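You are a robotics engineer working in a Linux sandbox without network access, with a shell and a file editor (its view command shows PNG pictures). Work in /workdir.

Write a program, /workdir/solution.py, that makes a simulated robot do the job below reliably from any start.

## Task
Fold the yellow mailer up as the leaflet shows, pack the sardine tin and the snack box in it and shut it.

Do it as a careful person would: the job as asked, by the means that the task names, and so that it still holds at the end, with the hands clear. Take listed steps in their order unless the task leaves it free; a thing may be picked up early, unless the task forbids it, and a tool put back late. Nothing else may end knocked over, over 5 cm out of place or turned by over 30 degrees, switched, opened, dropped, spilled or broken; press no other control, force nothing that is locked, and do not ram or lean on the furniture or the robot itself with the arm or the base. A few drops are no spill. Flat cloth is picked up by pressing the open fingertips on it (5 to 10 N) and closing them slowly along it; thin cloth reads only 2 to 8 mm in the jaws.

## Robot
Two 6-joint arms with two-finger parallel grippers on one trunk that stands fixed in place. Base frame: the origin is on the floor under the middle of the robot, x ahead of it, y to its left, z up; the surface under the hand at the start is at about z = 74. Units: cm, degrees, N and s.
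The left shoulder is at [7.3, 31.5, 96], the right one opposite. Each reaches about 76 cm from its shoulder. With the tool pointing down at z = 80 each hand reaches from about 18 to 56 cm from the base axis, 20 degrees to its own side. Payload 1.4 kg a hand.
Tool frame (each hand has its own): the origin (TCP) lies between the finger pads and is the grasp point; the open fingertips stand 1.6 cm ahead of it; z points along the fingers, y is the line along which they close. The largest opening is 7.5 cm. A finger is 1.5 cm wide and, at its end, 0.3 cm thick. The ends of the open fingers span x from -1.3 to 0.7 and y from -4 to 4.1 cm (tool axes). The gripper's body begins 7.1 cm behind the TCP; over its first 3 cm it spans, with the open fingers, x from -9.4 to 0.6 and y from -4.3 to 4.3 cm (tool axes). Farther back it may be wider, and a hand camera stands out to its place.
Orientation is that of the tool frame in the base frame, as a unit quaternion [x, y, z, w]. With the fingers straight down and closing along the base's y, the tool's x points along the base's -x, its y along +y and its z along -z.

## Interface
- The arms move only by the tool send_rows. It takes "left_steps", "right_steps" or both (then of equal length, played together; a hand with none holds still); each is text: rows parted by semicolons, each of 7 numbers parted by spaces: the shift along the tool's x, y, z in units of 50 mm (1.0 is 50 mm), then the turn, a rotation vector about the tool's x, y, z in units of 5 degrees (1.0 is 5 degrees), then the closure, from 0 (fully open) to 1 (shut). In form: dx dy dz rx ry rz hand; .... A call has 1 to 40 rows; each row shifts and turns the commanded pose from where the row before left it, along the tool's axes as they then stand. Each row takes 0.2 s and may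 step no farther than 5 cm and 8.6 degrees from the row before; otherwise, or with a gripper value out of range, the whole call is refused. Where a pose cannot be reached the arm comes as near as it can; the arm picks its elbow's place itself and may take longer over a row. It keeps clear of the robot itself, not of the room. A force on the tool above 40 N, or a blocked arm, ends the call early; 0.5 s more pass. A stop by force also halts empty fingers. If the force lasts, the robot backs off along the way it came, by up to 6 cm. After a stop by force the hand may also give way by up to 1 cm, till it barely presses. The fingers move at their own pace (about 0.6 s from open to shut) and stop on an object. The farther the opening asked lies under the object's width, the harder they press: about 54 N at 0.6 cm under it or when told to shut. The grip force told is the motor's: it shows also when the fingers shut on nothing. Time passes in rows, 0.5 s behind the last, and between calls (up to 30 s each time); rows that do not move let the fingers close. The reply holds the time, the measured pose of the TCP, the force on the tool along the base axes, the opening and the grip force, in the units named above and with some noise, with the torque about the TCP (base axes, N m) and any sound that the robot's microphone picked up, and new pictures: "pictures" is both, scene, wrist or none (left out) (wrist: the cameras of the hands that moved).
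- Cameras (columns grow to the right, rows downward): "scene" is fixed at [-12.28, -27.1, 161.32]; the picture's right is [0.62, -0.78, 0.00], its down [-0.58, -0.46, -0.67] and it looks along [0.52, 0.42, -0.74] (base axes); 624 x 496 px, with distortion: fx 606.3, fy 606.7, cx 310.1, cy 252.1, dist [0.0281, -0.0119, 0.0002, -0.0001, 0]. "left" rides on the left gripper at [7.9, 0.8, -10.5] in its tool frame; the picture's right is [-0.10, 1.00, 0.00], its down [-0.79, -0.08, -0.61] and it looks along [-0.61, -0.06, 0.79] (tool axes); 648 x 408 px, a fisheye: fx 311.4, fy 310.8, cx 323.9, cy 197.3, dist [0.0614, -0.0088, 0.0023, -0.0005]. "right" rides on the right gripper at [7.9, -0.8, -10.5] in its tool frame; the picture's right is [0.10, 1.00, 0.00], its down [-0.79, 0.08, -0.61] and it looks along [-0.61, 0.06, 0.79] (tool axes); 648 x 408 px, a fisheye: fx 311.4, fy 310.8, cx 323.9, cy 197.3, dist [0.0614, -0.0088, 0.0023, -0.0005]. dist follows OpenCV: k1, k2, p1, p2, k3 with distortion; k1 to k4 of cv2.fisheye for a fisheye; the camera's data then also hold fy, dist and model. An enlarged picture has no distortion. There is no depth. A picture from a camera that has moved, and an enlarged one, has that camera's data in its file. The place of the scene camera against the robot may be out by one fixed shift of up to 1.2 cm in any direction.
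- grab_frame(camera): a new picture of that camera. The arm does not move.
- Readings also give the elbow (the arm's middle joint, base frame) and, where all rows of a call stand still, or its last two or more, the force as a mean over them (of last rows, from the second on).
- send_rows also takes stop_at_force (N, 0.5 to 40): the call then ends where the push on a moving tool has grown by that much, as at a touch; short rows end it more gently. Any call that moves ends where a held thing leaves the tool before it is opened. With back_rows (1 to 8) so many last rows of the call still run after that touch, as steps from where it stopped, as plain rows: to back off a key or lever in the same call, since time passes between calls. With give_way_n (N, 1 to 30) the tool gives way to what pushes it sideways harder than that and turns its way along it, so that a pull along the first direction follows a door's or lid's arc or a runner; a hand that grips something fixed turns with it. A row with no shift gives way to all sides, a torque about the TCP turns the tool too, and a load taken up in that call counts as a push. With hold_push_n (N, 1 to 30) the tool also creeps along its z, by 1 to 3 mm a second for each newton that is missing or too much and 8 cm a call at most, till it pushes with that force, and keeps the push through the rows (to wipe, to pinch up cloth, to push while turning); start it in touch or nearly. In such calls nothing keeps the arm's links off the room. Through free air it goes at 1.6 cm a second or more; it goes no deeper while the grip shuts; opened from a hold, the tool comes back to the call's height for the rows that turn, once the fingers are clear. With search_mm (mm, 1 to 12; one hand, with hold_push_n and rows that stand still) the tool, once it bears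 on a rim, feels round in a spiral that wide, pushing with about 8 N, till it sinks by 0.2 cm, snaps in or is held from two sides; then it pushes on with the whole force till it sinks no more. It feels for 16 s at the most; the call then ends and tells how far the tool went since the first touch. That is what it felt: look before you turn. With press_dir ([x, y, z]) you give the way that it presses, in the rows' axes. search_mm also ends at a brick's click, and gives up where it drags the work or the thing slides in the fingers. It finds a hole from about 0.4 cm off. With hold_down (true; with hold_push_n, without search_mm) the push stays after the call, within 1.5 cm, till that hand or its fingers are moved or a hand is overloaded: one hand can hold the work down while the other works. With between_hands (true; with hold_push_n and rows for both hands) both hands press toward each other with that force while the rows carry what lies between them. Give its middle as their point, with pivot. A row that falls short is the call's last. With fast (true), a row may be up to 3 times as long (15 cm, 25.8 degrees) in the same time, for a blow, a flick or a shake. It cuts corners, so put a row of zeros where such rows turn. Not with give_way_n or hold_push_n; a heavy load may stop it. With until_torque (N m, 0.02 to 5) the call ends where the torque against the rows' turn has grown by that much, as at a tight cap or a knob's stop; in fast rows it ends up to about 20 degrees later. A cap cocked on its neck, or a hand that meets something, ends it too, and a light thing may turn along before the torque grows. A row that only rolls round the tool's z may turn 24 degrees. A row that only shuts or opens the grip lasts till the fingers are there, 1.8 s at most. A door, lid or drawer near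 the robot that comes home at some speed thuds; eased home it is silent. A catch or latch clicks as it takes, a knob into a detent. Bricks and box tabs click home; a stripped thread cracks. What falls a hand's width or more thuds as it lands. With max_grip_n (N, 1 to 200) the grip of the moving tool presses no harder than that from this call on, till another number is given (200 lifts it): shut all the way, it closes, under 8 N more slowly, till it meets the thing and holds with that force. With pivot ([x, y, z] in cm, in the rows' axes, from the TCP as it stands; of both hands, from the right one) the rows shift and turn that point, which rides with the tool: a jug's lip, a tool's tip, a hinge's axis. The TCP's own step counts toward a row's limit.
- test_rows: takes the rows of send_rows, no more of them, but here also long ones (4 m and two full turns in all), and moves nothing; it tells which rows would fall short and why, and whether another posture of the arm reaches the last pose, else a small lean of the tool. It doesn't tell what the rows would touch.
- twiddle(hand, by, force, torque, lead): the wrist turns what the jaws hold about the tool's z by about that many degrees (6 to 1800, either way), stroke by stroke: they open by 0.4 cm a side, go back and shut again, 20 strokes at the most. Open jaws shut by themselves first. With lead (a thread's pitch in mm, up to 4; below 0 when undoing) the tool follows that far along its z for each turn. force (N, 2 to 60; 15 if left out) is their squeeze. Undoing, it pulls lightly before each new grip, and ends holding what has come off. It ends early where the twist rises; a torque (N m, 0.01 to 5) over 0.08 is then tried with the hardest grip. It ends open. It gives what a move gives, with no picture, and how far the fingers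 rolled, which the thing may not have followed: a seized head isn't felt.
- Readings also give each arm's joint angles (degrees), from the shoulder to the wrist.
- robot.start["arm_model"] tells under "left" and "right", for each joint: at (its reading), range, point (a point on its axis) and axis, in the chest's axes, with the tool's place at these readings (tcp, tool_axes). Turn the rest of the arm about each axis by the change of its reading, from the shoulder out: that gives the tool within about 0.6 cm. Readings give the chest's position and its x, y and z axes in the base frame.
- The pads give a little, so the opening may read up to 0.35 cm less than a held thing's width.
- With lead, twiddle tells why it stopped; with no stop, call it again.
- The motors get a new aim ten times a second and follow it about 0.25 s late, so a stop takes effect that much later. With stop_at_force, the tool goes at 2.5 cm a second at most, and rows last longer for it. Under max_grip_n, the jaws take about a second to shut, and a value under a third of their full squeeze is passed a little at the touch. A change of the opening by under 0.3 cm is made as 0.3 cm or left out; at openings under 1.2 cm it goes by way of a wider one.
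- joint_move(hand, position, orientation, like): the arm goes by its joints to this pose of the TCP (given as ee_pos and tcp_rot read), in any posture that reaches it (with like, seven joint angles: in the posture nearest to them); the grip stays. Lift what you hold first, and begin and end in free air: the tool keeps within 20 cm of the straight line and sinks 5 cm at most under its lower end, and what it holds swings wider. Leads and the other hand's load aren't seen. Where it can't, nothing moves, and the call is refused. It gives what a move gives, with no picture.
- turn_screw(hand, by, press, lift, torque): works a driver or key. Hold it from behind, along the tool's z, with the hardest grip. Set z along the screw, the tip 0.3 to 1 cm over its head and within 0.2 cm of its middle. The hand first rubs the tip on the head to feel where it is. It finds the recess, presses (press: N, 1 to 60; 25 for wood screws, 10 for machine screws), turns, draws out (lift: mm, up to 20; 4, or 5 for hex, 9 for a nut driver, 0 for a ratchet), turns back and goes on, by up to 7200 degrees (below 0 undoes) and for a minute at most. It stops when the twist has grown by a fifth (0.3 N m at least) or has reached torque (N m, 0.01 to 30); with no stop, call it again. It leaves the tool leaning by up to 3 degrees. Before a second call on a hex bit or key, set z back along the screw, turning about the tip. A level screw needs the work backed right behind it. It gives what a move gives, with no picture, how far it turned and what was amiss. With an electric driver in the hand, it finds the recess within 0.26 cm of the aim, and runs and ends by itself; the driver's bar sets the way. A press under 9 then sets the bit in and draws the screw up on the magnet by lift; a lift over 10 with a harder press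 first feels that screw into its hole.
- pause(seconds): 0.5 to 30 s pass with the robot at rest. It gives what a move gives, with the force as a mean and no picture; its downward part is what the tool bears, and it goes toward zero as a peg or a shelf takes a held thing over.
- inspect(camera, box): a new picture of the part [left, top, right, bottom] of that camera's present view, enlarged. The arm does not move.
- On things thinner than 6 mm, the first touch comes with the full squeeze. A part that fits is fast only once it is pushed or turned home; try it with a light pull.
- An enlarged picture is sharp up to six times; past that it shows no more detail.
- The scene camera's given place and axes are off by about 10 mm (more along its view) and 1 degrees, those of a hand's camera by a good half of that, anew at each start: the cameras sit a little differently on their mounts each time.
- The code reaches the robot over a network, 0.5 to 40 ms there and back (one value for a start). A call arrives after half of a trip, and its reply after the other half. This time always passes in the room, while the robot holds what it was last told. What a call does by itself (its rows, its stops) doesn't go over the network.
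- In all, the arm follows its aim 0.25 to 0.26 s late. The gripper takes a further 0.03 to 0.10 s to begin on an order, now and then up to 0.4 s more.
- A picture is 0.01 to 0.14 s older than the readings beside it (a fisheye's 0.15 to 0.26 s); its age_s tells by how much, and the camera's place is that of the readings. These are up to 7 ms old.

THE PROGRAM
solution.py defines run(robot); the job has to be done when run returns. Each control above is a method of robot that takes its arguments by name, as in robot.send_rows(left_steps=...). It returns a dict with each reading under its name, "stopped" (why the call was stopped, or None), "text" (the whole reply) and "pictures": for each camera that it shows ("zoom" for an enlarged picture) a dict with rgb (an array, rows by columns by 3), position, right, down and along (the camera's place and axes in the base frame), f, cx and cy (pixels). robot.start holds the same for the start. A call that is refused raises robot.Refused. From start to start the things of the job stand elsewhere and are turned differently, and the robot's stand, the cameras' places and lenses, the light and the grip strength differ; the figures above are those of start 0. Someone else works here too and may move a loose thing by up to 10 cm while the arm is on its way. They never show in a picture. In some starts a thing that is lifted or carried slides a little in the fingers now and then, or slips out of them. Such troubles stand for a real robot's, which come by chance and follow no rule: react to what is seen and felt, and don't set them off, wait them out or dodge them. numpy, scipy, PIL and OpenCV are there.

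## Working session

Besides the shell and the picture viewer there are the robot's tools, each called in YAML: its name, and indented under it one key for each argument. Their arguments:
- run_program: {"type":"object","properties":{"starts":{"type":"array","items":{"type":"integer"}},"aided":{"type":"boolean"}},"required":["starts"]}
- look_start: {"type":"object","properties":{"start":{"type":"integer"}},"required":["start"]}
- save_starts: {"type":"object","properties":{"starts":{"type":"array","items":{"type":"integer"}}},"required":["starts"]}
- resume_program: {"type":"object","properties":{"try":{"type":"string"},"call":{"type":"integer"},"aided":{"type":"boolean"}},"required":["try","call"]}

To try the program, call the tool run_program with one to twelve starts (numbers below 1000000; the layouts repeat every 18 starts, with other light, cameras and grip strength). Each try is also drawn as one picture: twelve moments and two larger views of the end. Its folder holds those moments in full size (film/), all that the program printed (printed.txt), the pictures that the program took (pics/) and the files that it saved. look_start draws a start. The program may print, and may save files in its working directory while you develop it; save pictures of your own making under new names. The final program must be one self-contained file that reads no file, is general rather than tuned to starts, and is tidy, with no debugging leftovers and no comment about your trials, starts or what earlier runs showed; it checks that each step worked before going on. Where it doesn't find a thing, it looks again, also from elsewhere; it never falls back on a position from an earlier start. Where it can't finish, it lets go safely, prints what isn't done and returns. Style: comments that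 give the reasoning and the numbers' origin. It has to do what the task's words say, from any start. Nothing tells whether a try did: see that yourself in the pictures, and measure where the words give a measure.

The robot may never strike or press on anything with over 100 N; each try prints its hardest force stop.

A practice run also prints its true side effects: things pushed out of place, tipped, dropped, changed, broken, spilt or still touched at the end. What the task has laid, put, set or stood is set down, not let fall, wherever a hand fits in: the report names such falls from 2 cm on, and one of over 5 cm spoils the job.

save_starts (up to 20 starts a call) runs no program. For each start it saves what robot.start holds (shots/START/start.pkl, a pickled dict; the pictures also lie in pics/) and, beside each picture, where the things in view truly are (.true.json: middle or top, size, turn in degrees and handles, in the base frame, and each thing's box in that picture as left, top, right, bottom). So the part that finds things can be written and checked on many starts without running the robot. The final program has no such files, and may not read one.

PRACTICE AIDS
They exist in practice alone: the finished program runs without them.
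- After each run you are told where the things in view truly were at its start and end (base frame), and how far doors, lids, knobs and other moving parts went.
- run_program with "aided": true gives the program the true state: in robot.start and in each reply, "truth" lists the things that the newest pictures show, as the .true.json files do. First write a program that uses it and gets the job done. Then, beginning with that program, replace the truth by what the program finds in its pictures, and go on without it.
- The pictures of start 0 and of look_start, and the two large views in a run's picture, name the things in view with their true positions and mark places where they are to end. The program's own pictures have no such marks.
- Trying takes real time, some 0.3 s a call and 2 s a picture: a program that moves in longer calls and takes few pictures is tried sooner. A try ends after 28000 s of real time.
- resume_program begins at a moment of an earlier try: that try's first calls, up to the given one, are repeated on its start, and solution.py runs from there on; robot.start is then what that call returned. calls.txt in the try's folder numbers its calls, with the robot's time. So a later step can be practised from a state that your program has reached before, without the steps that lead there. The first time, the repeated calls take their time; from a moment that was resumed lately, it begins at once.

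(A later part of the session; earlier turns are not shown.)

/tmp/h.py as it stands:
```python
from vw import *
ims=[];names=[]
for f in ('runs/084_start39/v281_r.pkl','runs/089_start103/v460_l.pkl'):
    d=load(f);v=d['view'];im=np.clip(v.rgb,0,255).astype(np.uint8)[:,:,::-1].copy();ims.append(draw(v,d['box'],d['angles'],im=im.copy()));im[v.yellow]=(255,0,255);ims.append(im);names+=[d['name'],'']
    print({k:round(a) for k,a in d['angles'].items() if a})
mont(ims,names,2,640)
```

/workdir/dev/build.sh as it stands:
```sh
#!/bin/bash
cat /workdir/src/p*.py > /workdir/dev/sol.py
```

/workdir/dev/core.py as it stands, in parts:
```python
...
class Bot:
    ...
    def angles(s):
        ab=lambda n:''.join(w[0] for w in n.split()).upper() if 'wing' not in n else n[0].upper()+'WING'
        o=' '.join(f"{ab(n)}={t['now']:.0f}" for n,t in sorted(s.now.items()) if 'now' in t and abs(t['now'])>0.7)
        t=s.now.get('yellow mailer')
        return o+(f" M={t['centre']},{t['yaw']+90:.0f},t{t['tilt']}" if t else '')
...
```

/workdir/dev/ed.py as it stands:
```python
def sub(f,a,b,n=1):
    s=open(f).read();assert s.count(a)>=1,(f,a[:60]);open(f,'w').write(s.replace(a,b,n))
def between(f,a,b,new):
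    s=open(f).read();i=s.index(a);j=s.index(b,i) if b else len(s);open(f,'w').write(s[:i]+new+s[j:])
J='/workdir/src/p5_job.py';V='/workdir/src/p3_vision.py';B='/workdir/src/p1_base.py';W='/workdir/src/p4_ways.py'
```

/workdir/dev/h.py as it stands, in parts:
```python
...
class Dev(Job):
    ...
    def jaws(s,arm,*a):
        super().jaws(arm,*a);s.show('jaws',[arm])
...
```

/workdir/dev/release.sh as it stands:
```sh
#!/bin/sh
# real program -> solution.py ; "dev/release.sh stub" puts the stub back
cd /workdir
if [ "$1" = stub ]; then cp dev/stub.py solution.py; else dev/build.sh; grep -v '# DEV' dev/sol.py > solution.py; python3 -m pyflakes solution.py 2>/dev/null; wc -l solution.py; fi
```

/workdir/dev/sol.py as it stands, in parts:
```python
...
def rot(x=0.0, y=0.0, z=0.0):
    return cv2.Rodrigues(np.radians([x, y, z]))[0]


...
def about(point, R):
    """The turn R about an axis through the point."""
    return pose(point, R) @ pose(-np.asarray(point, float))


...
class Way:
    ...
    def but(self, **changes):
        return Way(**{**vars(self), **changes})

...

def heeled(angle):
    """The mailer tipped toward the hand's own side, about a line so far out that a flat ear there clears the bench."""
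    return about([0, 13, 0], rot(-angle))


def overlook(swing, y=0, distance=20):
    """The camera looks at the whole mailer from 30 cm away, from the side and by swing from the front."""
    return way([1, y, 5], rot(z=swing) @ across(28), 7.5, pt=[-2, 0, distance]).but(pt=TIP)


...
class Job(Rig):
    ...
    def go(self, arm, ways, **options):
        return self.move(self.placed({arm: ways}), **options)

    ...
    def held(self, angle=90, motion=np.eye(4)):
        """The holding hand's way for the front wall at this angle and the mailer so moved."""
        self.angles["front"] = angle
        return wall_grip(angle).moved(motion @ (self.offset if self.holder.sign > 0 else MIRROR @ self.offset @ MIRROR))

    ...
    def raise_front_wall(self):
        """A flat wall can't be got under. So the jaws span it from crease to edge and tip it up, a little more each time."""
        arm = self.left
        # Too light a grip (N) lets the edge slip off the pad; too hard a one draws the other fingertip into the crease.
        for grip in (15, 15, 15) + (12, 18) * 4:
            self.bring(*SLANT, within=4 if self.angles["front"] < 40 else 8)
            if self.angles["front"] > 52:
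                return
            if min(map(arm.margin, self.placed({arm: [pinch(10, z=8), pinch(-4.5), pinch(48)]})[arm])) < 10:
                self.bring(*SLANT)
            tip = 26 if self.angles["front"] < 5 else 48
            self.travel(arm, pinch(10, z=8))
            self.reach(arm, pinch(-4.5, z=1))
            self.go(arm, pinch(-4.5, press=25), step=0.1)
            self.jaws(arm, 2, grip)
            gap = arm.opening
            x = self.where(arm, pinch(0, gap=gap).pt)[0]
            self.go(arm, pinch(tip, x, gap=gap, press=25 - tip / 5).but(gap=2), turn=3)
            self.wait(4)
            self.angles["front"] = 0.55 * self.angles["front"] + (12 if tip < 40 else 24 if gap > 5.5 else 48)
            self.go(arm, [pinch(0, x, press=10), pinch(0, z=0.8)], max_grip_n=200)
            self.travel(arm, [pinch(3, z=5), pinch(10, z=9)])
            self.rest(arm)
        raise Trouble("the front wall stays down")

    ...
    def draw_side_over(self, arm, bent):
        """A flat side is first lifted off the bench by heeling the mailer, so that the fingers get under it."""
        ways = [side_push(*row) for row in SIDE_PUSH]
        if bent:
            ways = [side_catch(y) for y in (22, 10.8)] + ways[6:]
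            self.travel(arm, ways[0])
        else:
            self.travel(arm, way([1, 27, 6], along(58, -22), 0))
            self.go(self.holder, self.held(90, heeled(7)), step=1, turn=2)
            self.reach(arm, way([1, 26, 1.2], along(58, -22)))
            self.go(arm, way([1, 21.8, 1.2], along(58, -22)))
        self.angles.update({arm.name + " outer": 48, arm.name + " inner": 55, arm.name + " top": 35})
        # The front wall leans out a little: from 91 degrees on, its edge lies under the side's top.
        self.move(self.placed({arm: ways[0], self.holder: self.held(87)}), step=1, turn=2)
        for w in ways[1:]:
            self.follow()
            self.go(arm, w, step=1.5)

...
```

View /tmp/v.png

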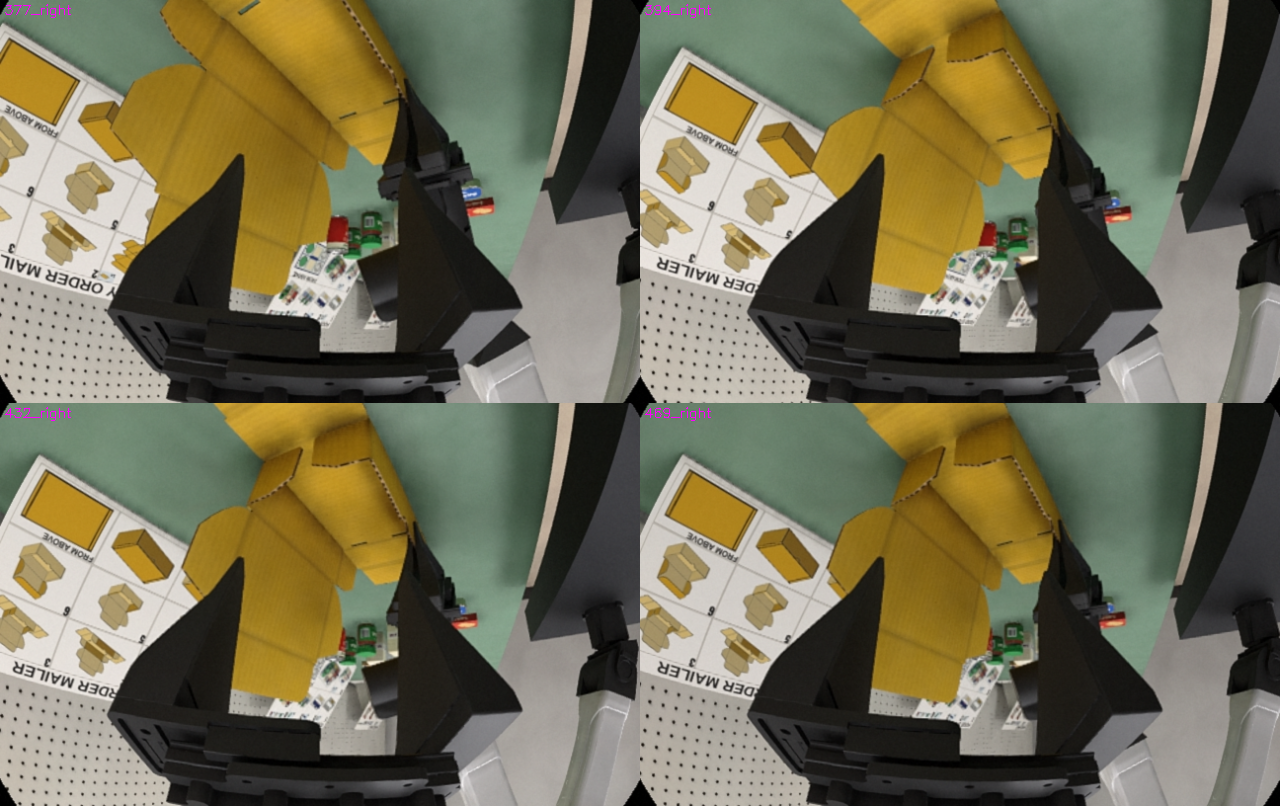

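```bash
cd /workdir && for s in 106 107 108 109 110 111; do echo "== $s $(grep 'SAVED 8\|SAVED 10' runs/091_start$s/log.txt | tr '\n' ' ')"; dev/lg 91 $s | grep 'draw_side_over:12[89]\|draw_side_over:130' | awk 'NR==1||$2!=p{print} {p=$2}' | sed -n '2p;4,5p;8p' | cut -c1-175; done
```

```text
== 106 SAVED 8 382 SAVED 10 453 
#389 draw_side_over:1290 t620 L(-6.3,4.5,3.2)e(-0.2,0.1,-0.5)F(0,-2,7) o0.22 | BW83 FW90 lO2 rFE85 dM(-0.6,0.1,-1)t2
#392 draw_side_over:1292 t622 R(1.4,-22.3,0.9)e(0.4,-0.5,-0.3) o0.0 | BW83 FW90 lO2 rFE85 rO2 dM(-0.6,0.4,-0)t2
#393 draw_side_over:1295 t624 R(1.5,-22.3,2.1)e(0.5,-0.7,-0.4) o0.0 L(-6.9,3.8,3.0)e(-0.6,-0.2,0.4)F(1,7,12) o0.22 | BW82 FW90 rFE85 rI5 rW7 rO9 rP6 dM(-0.6,0.1,1)
#456 draw_side_over:1290 t708 R(-5.9,-4.6,3.4) o0.22 | BW88 FW89 rW7 dM(-0.1,-0.0,2)t7
== 107 SAVED 8 386 SAVED 10 458 
#393 draw_side_over:1290 t625 L(-5.6,4.5,3.3)F(0,-2,5) o0.21 | BW83 FW90 lO2 lP2 dM(0.3,0.2,-0)t4
#397 draw_side_over:1292 t628 R(0.9,-22.0,1.3) o0.0 | BW83 FW90 lO2 lP2 rBE84 dM(0.3,0.2,-0)t4
#398 draw_side_over:1295 t629 R(1.3,-22.4,2.4)e(0.3,-0.8,-0.1) o0.0 L(-5.7,4.0,2.7)e(0.2,-0.3,0.2)F(-1,5,8) o0.21 | BW82 FW88 rBE84 rI5 rO9 rP6 dM(0.5,0.1,1)
#461 draw_side_over:1290 t714 R(-6.0,-4.7,3.4) o0.21 | BW88 FW90 dM(0.0,-0.1,1)t7
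== 108 SAVED 8 342 SAVED 10 413 
#349 draw_side_over:1290 t556 L(-6.0,4.5,3.2)e(0.1,-0.0,-0.4)F(-0,-3,7) o0.2 | BW83 FW89 lO2 rFE87 dM(0.0,0.1,-2)t2
#353 draw_side_over:1292 t559 R(1.2,-22.2,1.1)e(0.2,-0.4,-0.1) o0.0 | BW82 FW89 lO2 rBE86 rFE87 rO3 dM(0.2,0.4,-1)t2
#354 draw_side_over:1295 t561 R(1.5,-22.2,2.3)e(0.5,-0.7,-0.2) o0.0 L(-6.3,3.9,2.9)e(-0.0,-0.3,0.4)F(-1,7,13) o0.2 | BW82 FW87 rBE86 rFE87 rI6 rW6 rO9 rP6 dM(0.2,-0.0,-0)
#416 draw_side_over:1290 t646 R(-6.0,-4.8,3.3)e(-0.2,-0.3,-0.3) o0.2 | BW88 FW90 lBE86 rW6 dM(-0.2,-0.2,1)t6
== 109 SAVED 8 368 SAVED 10 440 
#375 draw_side_over:1290 t589 L(-6.3,4.6,3.2)e(0.1,0.0,-0.4)F(1,-1,8) o0.22 | BW83 FW90 lO2 dM(-0.2,-0.1,-1)t3
#379 draw_side_over:1292 t592 R(1.2,-22.4,1.1)e(0.2,-0.6,-0.1) o0.0 | BW83 FW90 lO2 rO2 dM(-0.2,0.1,0)t3
#380 draw_side_over:1295 t594 R(1.5,-22.4,2.3)e(0.5,-0.8,-0.2) o0.0 L(-6.7,3.9,2.8)e(-0.2,-0.3,0.3)F(-1,6,8) o0.22 | BW83 FW89 rI6 rW6 rO9 rP6 dM(-0.2,-0.3,1)
#443 draw_side_over:1290 t681 R(-5.8,-4.6,3.6) o0.22 | BW88 FW90 lFE86 dM(0.1,-0.1,1)t7
== 110 SAVED 8 359 SAVED 10 428 
#366 draw_side_over:1290 t573 L(-5.9,5.1,3.1)e(-0.0,0.2,-0.5)F(-1,-3,6) o0.22 | BW83 FW90 lO2 dM(-0.1,0.3,-1)t2
#368 draw_side_over:1292 t575 R(1.3,-22.3,0.8)e(0.3,-0.5,-0.4) o0.0 | BW83 FW90 lO2 rBE82 dM(-0.0,0.6,-0)t2
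#369 draw_side_over:1295 t577 R(1.4,-22.2,2.2)e(0.4,-0.7,-0.3) o0.0 L(-6.3,4.5,2.9)e(-0.3,0.0,0.4)F(0,6,10) o0.22 | BW83 FW89 rBE82 rI5 rO8 rP6 dM(-0.0,0.3,1)
#431 draw_side_over:1290 t662 R(-5.9,-4.9,3.4) o0.22 | BW88 FW90 dM(-0.0,-0.3,2)t7
== 111 SAVED 8 359 SAVED 10 430 
#366 draw_side_over:1290 t592 L(-5.9,4.6,3.3)e(0.3,-0.0,-0.3)F(0,-4,6) o0.22 | BW83 FW89 lO2 dM(0.3,0.0,-0)t4
#370 draw_side_over:1292 t595 R(0.9,-22.2,1.1)e(-0.1,-0.4,-0.1) o0.0 | BW83 FW89 lO2 rBE85 dM(0.3,0.1,-0)t4
#371 draw_side_over:1295 t596 R(1.1,-22.4,2.0)e(0.1,-0.8,-0.5) o0.0 L(-6.2,4.1,2.8)e(0.2,-0.2,0.3)F(1,4,7) o0.22 | BW82 FW87 rBE85 rI5 rO8 rP6 dM(0.5,0.0,1)
#433 draw_side_over:1290 t680 R(-6.0,-5.0,3.4)e(-0.3,-0.2,-0.2) o0.22 | BW88 FW90 lFE87 rW6 dM(-0.1,-0.3,2)t6
```

```bash
cd /workdir && cat > /tmp/e.py <<'E'
from ed import *
between(W,'def heeled(angle):','def overlook','''def heeled(y):
    """The mailer tipped toward the hand's own side, about the line at y, till the far side's edge is 4.5 cm high."""
    return about([0, y, 0], rot(-np.degrees(4.5 / (y + 23.75))))


''')
sub(J,'''            self.go(self.holder, self.held(90, heeled(7)), step=1, turn=2)
''','''            # A side that is still flat is too stiff to give way: the mailer then heels about that side's edge.
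            self.go(self.holder, self.held(90, heeled(13 if self.locked else 24)), step=1, turn=2)
''')
E
PYTHONPATH=dev python3 /tmp/e.py && cat > dev/exp.py <<'E'
from h import *
def run(robot):
    Dev(robot,load=(91,8)).run(8,8)
E
dev/release.sh stub; dev/build.sh
```

```text
(no output)
```

resume_program:
  try: "091_start110"
  call: 359
  aided: true

```text
start 110: the program ran to its end; ended at 604 s after 35 calls; force stops 0; side effects: mailer front is still touched; picture: runs/098_start110/film.png
truly, at the start (base frame, cm): yellow mailer middle [28.4, -6.4, 74.1], turned -75.0 degrees; sardine tin middle [53.8, 22.5, 75.0], turned 56.0 degrees; yellow mailer inside top [28.8, -6.3, 74.3], turned -75.0 degrees; snack box middle [46.4, -26.1, 75.0], turned 81.0 degrees; yellow mailer right outer wall middle [31.8, -19.5, 74.1], turned to 0.0 degrees (shut 90.0, open 0.0); yellow mailer right wall top middle [32.7, -22.9, 74.1], turned to 0.0 degrees (shut 90.0, open 0.0); yellow mailer right back ear middle [40.5, -16.5, 74.1], turned to 0.0 degrees (shut 90.0, open 0.0); yellow mailer right inner wall middle [33.5, -26.2, 74.1], turned to 0.0 degrees (shut 90.0, open 0.0); yellow mailer right front ear middle [22.7, -21.1, 74.1], turned to -0.0 degrees (shut 90.0, open 0.0); yellow mailer back wall middle [37.4, -4.1, 74.1], turned to -0.0 degrees (shut 90.0, open 0.0); yellow mailer right lid wing middle [49.2, -12.9, 74.1], turned to 0.0 degrees (shut 90.0, open 0.0); saltine stack middle [45.2, 43.2, 78.3], turned -83.0 degrees; yellow mailer front wall middle [19.4, -8.8, 74.1], turned to 0.0 degrees (shut 90.0, open 0.0); tomato paste can middle [45.2, 52.0, 78.3], turned -83.0 degrees; yellow mailer lid middle [46.2, -1.8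, 74.1], turned to -0.0 degrees (shut 90.0, open 0.0); salsa jar middle [54.0, 43.2, 78.0], turned -97.0 degrees
truly, at the end (base frame, cm): yellow mailer middle [39.0, 1.7, 74.2], turned -86.0 degrees; sardine tin middle [31.5, 47.0, 75.0], turned 1.0 degrees; yellow mailer inside top [39.4, 1.7, 74.3], turned -86.0 degrees; snack box middle [31.0, 58.0, 75.0], turned 0.0 degrees; yellow mailer front wall middle [32.9, 1.2, 77.3], turned to 90.0 degrees (shut 90.0, open 0.0); yellow mailer left front ear middle [32.0, 13.9, 77.2], turned to 0.4 degrees (shut 90.0, open 0.0); yellow mailer left outer wall middle [38.0, 15.1, 74.2], turned to 0.6 degrees (shut 90.0, open 0.0); yellow mailer left wall top middle [37.8, 18.6, 74.2], turned to 0.1 degrees (shut 90.0, open 0.0); yellow mailer back wall middle [45.3, 2.1, 77.3], turned to 87.9 degrees (shut 90.0, open 0.0); yellow mailer left back ear middle [44.4, 14.8, 77.2], turned to -1.1 degrees (shut 90.0, open 0.0); yellow mailer right front ear middle [36.4, -8.6, 77.2], turned to 89.5 degrees (shut 90.0, open 0.0); yellow mailer lid middle [45.6, 2.1, 86.4], turned to 0.2 degrees (shut 90.0, open 0.0); yellow mailer right inner wall middle [39.7, -8.0, 77.3], turned to 88.9 degrees (shut 90.0, open 0.0); yellow mailer left lid wing middle [44.7, 13.6, 86.5], turned to 0.1 degrees (shut 90.0, open 0.0); yellow mailer left inner wall middle [37.5, 22.0, 74.3], turned to -0.0 degrees (shut 90.0, open 0.0); yellow mailer right wall top middle [39.8, -8.3, 80.5], turned to 90.4 degrees (shut 90.0, open 0.0)
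truly, parts that move: yellow mailer right outer wall turns from 90 (shut) to 0 (open) degrees: 0 at the start, 0 to 90.4 on the way, 89.6 at the end; yellow mailer right wall top turns from 90 (shut) to 0 (open) degrees: 0 at the start, 0 to 90.5 on the way, 90.4 at the end; yellow mailer right back ear turns from 90 (shut) to 0 (open) degrees: 0 at the start, -13.6 to 148.9 on the way, 89.5 at the end; yellow mailer right inner wall turns from 90 (shut) to 0 (open) degrees: 0 at the start, 0 to 108.6 on the way, 88.9 at the end; yellow mailer right front ear turns from 90 (shut) to 0 (open) degrees: -0 at the start, -0 to 162.3 on the way, 89.5 at the end; yellow mailer back wall turns from 90 (shut) to 0 (open) degrees: -0 at the start, -0.1 to 142.5 on the way, 87.9 at the end; yellow mailer right lid wing turns from 90 (shut) to 0 (open) degrees: 0 at the start, 0 to 6 on the way, 5.9 at the end; yellow mailer front wall turns from 90 (shut) to 0 (open) degrees: 0 at the start, 0 to 114.4 on the way, 90 at the end
```

```bash
cd /workdir && d=$(ls -d runs/*_start110 | tail -1); echo $d; cut -c1-185 $d/log.txt | sed -n '6,40p'
```

```text
runs/098_start110
#365 draw_side_over:1311 t572 R(0.9,-27.0,5.8)F(3,-2,-3) o0.0 | BW84 FW89 dM(0.2,0.0,-0)
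#366 draw_side_over:1313 t573 L(-6.4,5.7,3.2)e(-0.5,0.9,-1.2)F(4,-3,1) o0.22 | BW83 FW92 lO2 dM(-0.6,1.0,-0)t2
#367 draw_side_over:1314 t574 R(0.9,-26.0,1.1) o0.0 | BW83 FW92 lO2 dM(-0.7,1.0,-0)t2
#368 draw_side_over:1315 t575 R(1.1,-22.0,0.9)e(0.1,-0.2,-0.3)F(3,-3,-3) o0.0 | BW83 FW92 lO2 rBE82 dM(-0.6,1.1,-0)t2
#369 draw_side_over:1318 t576 R(1.3,-22.2,2.2)e(0.3,-0.6,-0.3) o0.0 L(-6.7,4.7,2.9)e(-0.8,0.2,0.3)F(-2,5,15) o0.22 | BW82 FW90 rBE82 rI5 rO8 rP6 dM(-0.4,0.4,1)
#370 draw_side_over:1321 t578 R(2.0,-20.3,6.6)e(0.5,-0.6,-0.3) o0.0 | BW82 FW90 rBE82 rI10 rW6 rO25 rP11 dM(0.5,0.2,0)
#371 draw_side_over:1321 t579 R(2.1,-16.0,10.1)e(-0.1,-0.4,-0.4) o0.0 | BW82 FW90 rBE82 rI7 rW6 rO55 rP8 dM(0.5,0.2,0)
#372 draw_side_over:1321 t581 R(2.6,-10.5,11.6) o2.95 | BW81 FW90 rI6 rW6 rO86 rP7 dM(0.5,0.2,0)
#373 draw_side_over:1321 t582 R(3.2,-8.1,11.4)e(0.7,-0.5,0.4) o5.99 | BW81 FW90 rI13 rW6 rP16 dM(0.5,0.2,0)
#374 draw_side_over:1321 t583 R(3.5,-5.7,10.3)e(1.0,-0.0,1.2) o6.97 | BW81 FW90 rI14 rW6 rP41 dM(0.5,0.2,0)
#375 draw_side_over:1321 t584 R(2.5,-5.2,6.8) o6.98 | BW82 FW90 rI48 rW6 rP52 dM(0.5,0.2,0)
#376 draw_side_over:1321 t585 R(2.3,-5.3,4.7) o6.48 | BW82 FW90 rI51 rW6 rP71 dM(0.5,0.2,0)
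#377 draw_side_over:1321 t586 R(2.2,-5.7,2.8)e(-0.3,0.4,-0.3) o4.99 | BW82 FW90 rI64 rW6 rP76 dM(0.4,0.2,0)
#378 draw_side_over:1321 t587 R(2.1,-6.7,1.8)e(-0.4,0.4,-0.2) o3.83 | BW82 FW90 rI79 rW6 rP74 dM(0.4,0.2,0)
#379 roll_side:1294 t588 R(2.1,-8.9,1.5)e(-0.4,0.4,0.3)F(-4,-4,8) o3.19 | BW83 FW90 rI84 rW6 rP74 dM(0.4,0.2,0)
#380 roll_side:1294 t588 R(2.2,-9.0,1.4)e(-0.3,0.3,0.2)F(-6,-1,11) o3.19 | BW83 FW90 rI84 rW6 rP76 dM(0.4,0.2,0)
#381 lock_side:1331 t589 L(-5.9,4.5,2.9)e(0.1,-0.0,0.4)F(1,1,10) o0.22 | BW83 FW88 rI83 rW6 rP76 dM(0.4,0.2,0)
#382 lock_side:1332 t590 R(2.3,-10.0,1.5)e(-0.2,-0.1,0.3)F(-4,-1,9) o0.85 | BW83 FW88 rI109 rW6 rP72 dM(0.6,0.2,0)
#383 jaws t591 R(2.4,-10.0,1.5)e(-0.1,-0.1,0.3)F(-4,0,9) o0.88 | BW83 FW88 rI108 rW6 rP72 dM(0.6,0.2,0)
#384 press:1327 t593 R(-4.0,-9.9,7.2)e(0.0,0.0,0.6)F(-7,-0,23) o0.92 | BW84 FW88 rI100 rW6 rP80 dM(0.5,0.3,1) heard: click, click
#385 press:1327 t594 R(-4.0,-9.9,7.0)e(-0.0,0.0,0.4)F(-7,0,27) o0.92 | BW87 FW88 rI99 rW6 rP81 dM(0.5,0.3,1)
#386 press:1327 t595 R(-3.9,-9.6,7.1)e(0.1,0.3,0.5)F(-8,-0,24) o1.42 | BW88 FW88 rW6 dM(0.6,0.3,1)
#387 press:1327 t597 R(-4.0,-9.7,6.7)F(-6,1,28) o1.4 | BW88 FW88 rW6 dM(0.6,0.3,1)
#388 lock_side:1338 t598 R(2.9,-10.1,1.6)e(0.4,-0.2,-0.0) o1.42 | BW88 FW88 rW6 dM(0.6,0.3,1)
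#389 jaws t599 R(3.0,-10.2,1.6)e(0.5,-0.3,-0.0) o3.01 | BW88 FW88 rW6 dM(0.6,0.3,1)
#390 roll_side:1299 t600 R(0.4,-10.2,8.6)e(0.4,-0.3,-0.4) o3.01 | BW88 FW88 rW6 dM(0.6,0.2,1)
#391 roll_side:1300 t601 L(-5.7,4.4,2.9)e(0.2,-0.1,0.3)F(-3,3,8) o0.22 | BW88 FW91 rW6 dM(0.6,0.1,1)
#392 roll_side:1300 t601 L(-5.7,4.3,2.9)e(0.1,-0.2,0.3)F(1,4,11) o0.22 | BW88 FW91 rW6 dM(0.6,0.1,1)
#393 roll_side:1300 t602 L(-5.7,4.1,2.9)e(0.1,-0.4,0.4)F(3,4,11) o0.22 | BW88 FW90 rW6 dM(0.5,-0.1,0)
#394 roll_side:1302 t604 R(-2.1,-27.1,13.9) o3.01 | BW88 FW90 dM(0.3,0.3,0)
SAVED 9 394
DONE
```

```bash
cd /workdir && cat > /tmp/e.py <<'E'
from ed import *
sub(J,'''            # A side that is still flat is too stiff to give way: the mailer then heels about that side's edge.
''','''            self.holder.trim = np.zeros(6)          # what it bears down with would use up the lift
            # A side that is still flat is too stiff to give way: the mailer then heels about that side's edge.
''')
E
PYTHONPATH=dev python3 /tmp/e.py; dev/build.sh
```

```text
(no output)
```

resume_program:
  try: "091_start110"
  call: 359
  aided: true

```text
start 110: the program ran to its end; ended at 606 s after 37 calls; force stops 0; side effects: mailer front is still touched; picture: runs/099_start110/film.png
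truly, at the start (base frame, cm): yellow mailer middle [28.4, -6.4, 74.1], turned -75.0 degrees; sardine tin middle [53.8, 22.5, 75.0], turned 56.0 degrees; yellow mailer inside top [28.8, -6.3, 74.3], turned -75.0 degrees; snack box middle [46.4, -26.1, 75.0], turned 81.0 degrees; yellow mailer right outer wall middle [31.8, -19.5, 74.1], turned to 0.0 degrees (shut 90.0, open 0.0); yellow mailer right wall top middle [32.7, -22.9, 74.1], turned to 0.0 degrees (shut 90.0, open 0.0); yellow mailer right back ear middle [40.5, -16.5, 74.1], turned to 0.0 degrees (shut 90.0, open 0.0); yellow mailer right inner wall middle [33.5, -26.2, 74.1], turned to 0.0 degrees (shut 90.0, open 0.0); yellow mailer right front ear middle [22.7, -21.1, 74.1], turned to -0.0 degrees (shut 90.0, open 0.0); yellow mailer back wall middle [37.4, -4.1, 74.1], turned to -0.0 degrees (shut 90.0, open 0.0); yellow mailer right lid wing middle [49.2, -12.9, 74.1], turned to 0.0 degrees (shut 90.0, open 0.0); saltine stack middle [45.2, 43.2, 78.3], turned -83.0 degrees; yellow mailer front wall middle [19.4, -8.8, 74.1], turned to 0.0 degrees (shut 90.0, open 0.0); tomato paste can middle [45.2, 52.0, 78.3], turned -83.0 degrees; yellow mailer lid middle [46.2, -1.8, 74.1], turned to -0.0 degrees (shut 90.0, open 0.0); salsa jar middle [54.0, 43.2, 78.0], turned -97.0 degrees
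truly, at the end (base frame, cm): yellow mailer middle [40.5, 1.2, 74.2], turned -87.0 degrees; sardine tin middle [31.5, 47.0, 75.0], turned 1.0 degrees; yellow mailer inside top [40.9, 1.2, 74.3], turned -87.0 degrees; snack box middle [31.0, 58.0, 75.0], turned 0.0 degrees; yellow mailer front wall middle [34.3, 0.9, 77.3], turned to 89.1 degrees (shut 90.0, open 0.0); yellow mailer left front ear middle [33.7, 13.6, 77.2], turned to 0.4 degrees (shut 90.0, open 0.0); yellow mailer left outer wall middle [39.8, 14.7, 74.2], turned to 0.6 degrees (shut 90.0, open 0.0); yellow mailer left wall top middle [39.7, 18.1, 74.2], turned to 1.1 degrees (shut 90.0, open 0.0); yellow mailer back wall middle [46.8, 1.5, 77.3], turned to 87.9 degrees (shut 90.0, open 0.0); yellow mailer left back ear middle [46.2, 14.2, 77.2], turned to -1.1 degrees (shut 90.0, open 0.0); yellow mailer right front ear middle [37.5, -9.0, 77.3], turned to 89.5 degrees (shut 90.0, open 0.0); yellow mailer lid middle [47.1, 1.5, 86.5], turned to 0.1 degrees (shut 90.0, open 0.0); yellow mailer right inner wall middle [41.0, -8.5, 77.4], turned to 89.5 degrees (shut 90.0, open 0.0); yellow mailer left inner wall middle [39.5, 21.6, 74.4], turned to 0.9 degrees (shut 90.0, open 0.0); yellow mailer left lid wing middle [46.5, 13.0, 86.5], turned to 0.1 degrees (shut 90.0, open 0.0); yellow mailer right wall top middle [41.0, -8.8, 80.5], turned to 89.9 degrees (shut 90.0, open 0.0)
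truly, parts that move: yellow mailer right outer wall turns from 90 (shut) to 0 (open) degrees: 0 at the start, 0 to 90.4 on the way, 89.6 at the end; yellow mailer right wall top turns from 90 (shut) to 0 (open) degrees: 0 at the start, 0 to 89.9 on the way, 89.9 at the end; yellow mailer right back ear turns from 90 (shut) to 0 (open) degrees: 0 at the start, 0 to 94.1 on the way, 89.5 at the end; yellow mailer right inner wall turns from 90 (shut) to 0 (open) degrees: 0 at the start, 0 to 111.3 on the way, 89.5 at the end; yellow mailer right front ear turns from 90 (shut) to 0 (open) degrees: -0 at the start, -0 to 90.4 on the way, 89.5 at the end; yellow mailer back wall turns from 90 (shut) to 0 (open) degrees: -0 at the start, -0 to 92.2 on the way, 87.9 at the end; yellow mailer right lid wing turns from 90 (shut) to 0 (open) degrees: 0 at the start, 0 to 5.9 on the way, 5.9 at the end; yellow mailer front wall turns from 90 (shut) to 0 (open) degrees: 0 at the start, 0 to 89.2 on the way, 89.1 at the end
```

```bash
cd /workdir && d=$(ls -d runs/*_start110 | tail -1); echo $d; cut -c1-185 $d/log.txt | sed -n '7,40p' | grep -v ':132[23] .*rI[1-7]'
```

```text
runs/099_start110
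#366 draw_side_over:1314 t573 L(-5.8,5.1,4.1) o0.22 | BW83 FW87 lO2 dM(0.2,0.1,-1)t5
#367 draw_side_over:1315 t574 R(0.9,-26.0,1.1) o0.0 | BW83 FW87 lO2 dM(0.2,0.1,-1)t5
#368 draw_side_over:1315 t575 R(0.9,-26.0,1.0) o0.0 | BW83 FW87 lO2 dM(0.2,0.1,-1)t5
#369 draw_side_over:1315 t576 R(0.9,-26.0,1.1) o0.0 | BW83 FW87 lO2 dM(0.2,0.1,-1)t5
#370 draw_side_over:1316 t577 R(1.0,-21.9,1.5) o0.0 | BW83 FW87 lO2 rBE82 dM(0.2,0.1,-1)t5
#371 draw_side_over:1319 t578 R(1.2,-21.8,2.5) o0.0 L(-6.0,4.5,2.9)F(-2,4,6) o0.22 | BW82 FW87 rBE82 rI5 rW6 rO11 rP6 dM(0.3,-0.1,0)
#372 draw_side_over:1322 t580 R(1.7,-19.8,6.7) o0.0 | BW82 FW87 rBE82 rI8 rW6 rO28 rP9 dM(0.5,-0.0,0)
#381 roll_side:1294 t589 R(2.2,-9.0,1.5)e(-0.3,0.3,0.3)F(-1,-0,8) o3.17 | BW82 FW86 rI84 rW6 rP74 dM(0.3,0.0,0)
#382 roll_side:1294 t590 R(2.4,-9.1,1.5)e(-0.1,0.2,0.3)F(-7,-4,9) o3.17 | BW83 FW86 rI84 rW6 rP75 dM(0.3,0.0,0)
#383 lock_side:1332 t591 L(-6.0,4.5,2.8)F(-4,4,4) o0.22 | BW83 FW87 rI83 rW6 rP75 dM(0.3,-0.0,-0)
#384 lock_side:1333 t592 R(2.9,-10.2,1.7)e(0.4,-0.3,0.5)F(-2,-1,6) o0.85 | BW83 FW87 rI111 rW6 rP69 dM(0.8,0.0,-0)t1
#385 jaws t593 R(2.9,-10.1,1.7)e(0.4,-0.2,0.5)F(-2,-1,5) o0.88 | BW83 FW87 rI111 rW6 rP69 dM(0.8,0.0,-0)t1
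#386 press:1328 t595 R(-3.6,-9.9,7.3)e(0.4,-0.0,0.7)F(-2,-1,19) o0.92 | BW84 FW87 rI105 rW6 rP76 dM(0.8,0.0,-0)
#387 press:1328 t596 R(-3.5,-9.9,7.2)e(0.5,-0.0,0.6)F(-5,-2,25) o0.92 | BW86 FW86 rI100 rW6 rP81 dM(0.8,0.0,1) heard: click, click
#388 press:1328 t597 R(-3.4,-9.7,7.1)e(0.6,0.2,0.5)F(-3,-1,20) o1.42 | BW88 FW87 rW6 dM(0.8,0.0,1)
#389 press:1328 t598 R(-3.6,-9.8,7.0)e(0.4,0.1,0.4)F(-4,-0,26) o1.42 | BW88 FW87 rW6 dM(0.8,0.0,1)
#390 lock_side:1339 t600 R(3.0,-9.9,1.7)e(0.5,-0.0,0.1) o1.42 | BW88 FW87 rW6 dM(0.8,0.0,1)
#391 jaws t600 R(2.9,-10.1,1.6)e(0.4,-0.2,0.0) o3.02 | BW88 FW87 rW6 dM(0.8,0.0,1)
#392 roll_side:1299 t602 R(0.3,-10.1,8.7)e(0.3,-0.2,-0.3) o3.02 | BW88 FW87 rW6 dM(0.8,-0.1,-0)
#393 roll_side:1300 t602 L(-5.2,4.3,2.8)e(0.6,-0.2,0.3) o0.22 | BW88 FW89 rW6 dM(0.8,-0.4,-0)
#394 roll_side:1300 t603 L(-5.3,4.3,2.9)e(0.6,-0.2,0.3) o0.22 | BW88 FW89 rW6 dM(0.7,-0.5,-1)
#395 roll_side:1300 t604 L(-5.3,4.2,2.9)e(0.5,-0.3,0.3) o0.22 | BW88 FW89 rW6 dM(0.8,-0.4,-0)
#396 roll_side:1302 t606 R(-1.9,-27.1,13.9) o3.02 | BW88 FW89 dM(0.3,0.0,0)
SAVED 9 396
DONE
```

```bash
cd /workdir && cat > /tmp/e.py <<'E'
from ed import *
sub(J,'''            tip = 26 if self.angles["front"] < 5 else 48
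''','''            # A flat wall's edge lies at the pad's very end and soon slips off; the jaws are not to snap shut then.
            tip, least = (26, 5.7) if self.angles["front"] < 5 else (48, 2)
''')
sub(J,"self.jaws(arm, 2, grip)","self.jaws(arm, least, grip)")
sub(J,"press=25 - tip / 5).but(gap=2), turn=3)","press=25 - tip / 5).but(gap=least), turn=3)")
E
PYTHONPATH=dev python3 /tmp/e.py; cat > dev/exp.py <<'E'
from h import *
def run(robot):
    Dev(robot,load=(91,4)).run(4,4)
E
dev/build.sh
```

```text
(no output)
```

resume_program:
  try: "091_start109"
  call: 188
  aided: true

```text
start 109: the program ran to its end; ended at 348 s after 49 calls; force stops 0; side effects: none; picture: runs/100_start109/film.png
truly, at the start (base frame, cm): yellow mailer middle [32.8, -5.6, 74.1], turned -96.0 degrees; sardine tin middle [54.8, 18.3, 75.0], turned -156.0 degrees; yellow mailer inside top [33.2, -5.7, 74.3], turned -96.0 degrees; snack box middle [62.7, -32.1, 75.0], turned -28.0 degrees; tomato paste can middle [45.2, 52.0, 78.3], turned -83.0 degrees; saltine stack middle [45.2, 43.2, 78.3], turned -83.0 degrees; saltine stack middle [54.0, 52.0, 78.3], turned -97.0 degrees; salsa jar middle [54.0, 43.2, 78.0], turned -97.0 degrees; drying sachet pack middle [49.2, -56.0, 79.2], turned -83.0 degrees; crossbar middle [45.2, -75.0, 75.2], turned -90.0 degrees; salsa jar middle [62.8, 52.0, 78.0], turned -83.0 degrees; tomato paste can middle [62.8, 43.2, 78.3], turned -97.0 degrees; storage caddy middle [51.2, 69.5, 77.0], turned -90.0 degrees; bag clip pack middle [57.2, -53.5, 79.2], turned -86.0 degrees; yellow mailer right inner wall middle [30.5, -25.9, 74.1], turned to 0.0 degrees (shut 90.0, open 0.0); yellow mailer left inner wall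 middle [35.1, 14.7, 74.1], turned to 0.0 degrees (shut 90.0, open 0.0)
truly, at the end (base frame, cm): yellow mailer middle [37.6, -1.6, 74.2], turned -44.0 degrees; sardine tin middle [32.8, 47.2, 75.0], turned 180.0 degrees; yellow mailer inside top [37.9, -1.3, 74.3], turned -44.0 degrees; snack box middle [33.5, 58.0, 75.0], turned 0.0 degrees; saltine stack middle [45.2, 43.2, 78.3], turned -83.0 degrees; tomato paste can middle [45.2, 52.0, 78.3], turned -83.0 degrees; salsa jar middle [54.0, 43.2, 78.0], turned -97.0 degrees; yellow mailer left lid wing middle [42.0, 19.8, 74.2], turned to 0.0 degrees (shut 90.0, open 0.0); yellow mailer right front ear middle [41.7, -15.8, 76.9], turned to 0.0 degrees (shut 90.0, open 0.0); drying sachet pack middle [49.2, -56.0, 79.2], turned -83.0 degrees; saltine stack middle [54.0, 52.0, 78.3], turned -97.0 degrees; yellow mailer left back ear middle [34.7, 13.8, 74.2], turned to 0.0 degrees (shut 90.0, open 0.0); yellow mailer left inner wall middle [22.8, 12.5, 74.2], turned to -0.0 degrees (shut 90.0, open 0.0); yellow mailer left wall top middle [25.3, 10.1, 74.2], turned to 0.1 degrees (shut 90.0, open 0.0); yellow mailer front wall middle [32.4, -7.0, 77.0], turned to 64.9 degrees (shut 90.0, open 0.0); bag clip pack middle [57.2, -53.5, 79.2], turned -86.0 degrees
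truly, parts that move: yellow mailer right inner wall turns from 90 (shut) to 0 (open) degrees: 0 at the start, 0 to 0 on the way, 0 at the end; yellow mailer left inner wall turns from 90 (shut) to 0 (open) degrees: 0 at the start, 0 to 0 on the way, -0 at the end; yellow mailer left lid wing turns from 90 (shut) to 0 (open) degrees: 0 at the start, 0 to 0 on the way, 0 at the end; yellow mailer left back ear turns from 90 (shut) to 0 (open) degrees: 0 at the start, 0 to 0 on the way, 0 at the end; yellow mailer right front ear turns from 90 (shut) to 0 (open) degrees: 0 at the start, 0 to 0 on the way, 0 at the end; yellow mailer left wall top turns from 90 (shut) to 0 (open) degrees: 0.1 at the start, 0.1 to 0.1 on the way, 0.1 at the end; yellow mailer left outer wall turns from 90 (shut) to 0 (open) degrees: -0 at the start, -0 to -0 on the way, 0 at the end; yellow mailer front wall turns from 90 (shut) to 0 (open) degrees: 0 at the start, 0 to 113.8 on the way, 64.9 at the end
```

```bash
cd /workdir && d=$(ls -d runs/*_start109 | tail -1); echo $d; grep -A2 'jaws\|TROUBLE' $d/log.txt | cut -c1-185 | head -24
```

```text
runs/100_start109
#198 jaws t261 L(-5.3,3.5,0.3)e(0.1,0.5,0.0)F(3,1,28) o6.74 |  dM(-0.1,-0.1,-0)
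#199 raise_front_wall:1184 t264 L(-5.8,3.2,0.2)F(-1,-2,21) o5.86 | FW8 dM(0.0,-0.1,-0)
#201 raise_front_wall:1187 t270 L(-5.0,3.5,0.6)e(0.4,0.5,-0.2) o7.46 | FW8 dM(0.0,-0.1,-0)
--
#214 jaws t294 L(-5.4,3.5,0.3)e(-0.0,0.5,0.0)F(2,0,27) o6.38 | FW8 dM(-0.2,-0.2,-0)
#215 raise_front_wall:1184 t298 L(-6.4,3.0,0.6)e(-0.5,0.0,0.3)F(-2,1,17) o5.84 | FW57 dM(-0.0,-0.2,-0)
#217 raise_front_wall:1187 t305 L(-5.6,3.2,0.7) o7.5 | FW23 dM(-0.0,-0.2,-0)
--
#228 jaws t327 L(-5.1,3.4,0.4)e(0.3,0.4,0.1)F(3,3,28) o5.26 | FW33 dM(-0.5,-0.2,-0)
#229 raise_front_wall:1184 t332 L(-5.5,3.1,-0.4)e(0.7,0.1,-0.7)F(1,-4,15) o1.97 | FW114 dM(-0.6,-0.2,-0)
#231 raise_front_wall:1187 t339 L(-5.6,3.2,0.6)e(-0.2,0.2,-0.2)F(-1,-6,-2) o7.46 | FW65 dM(-0.4,-0.2,-0)
```

```bash
cd /workdir && cat > dev/exp.py <<'E'
from h import *
def run(robot):
    Dev(robot).run()
E
dev/release.sh && cp solution.py bak/release101.py && mkdir -p bak/src101 && cp src/*.py bak/src101/
```

```text
1720 solution.py
```

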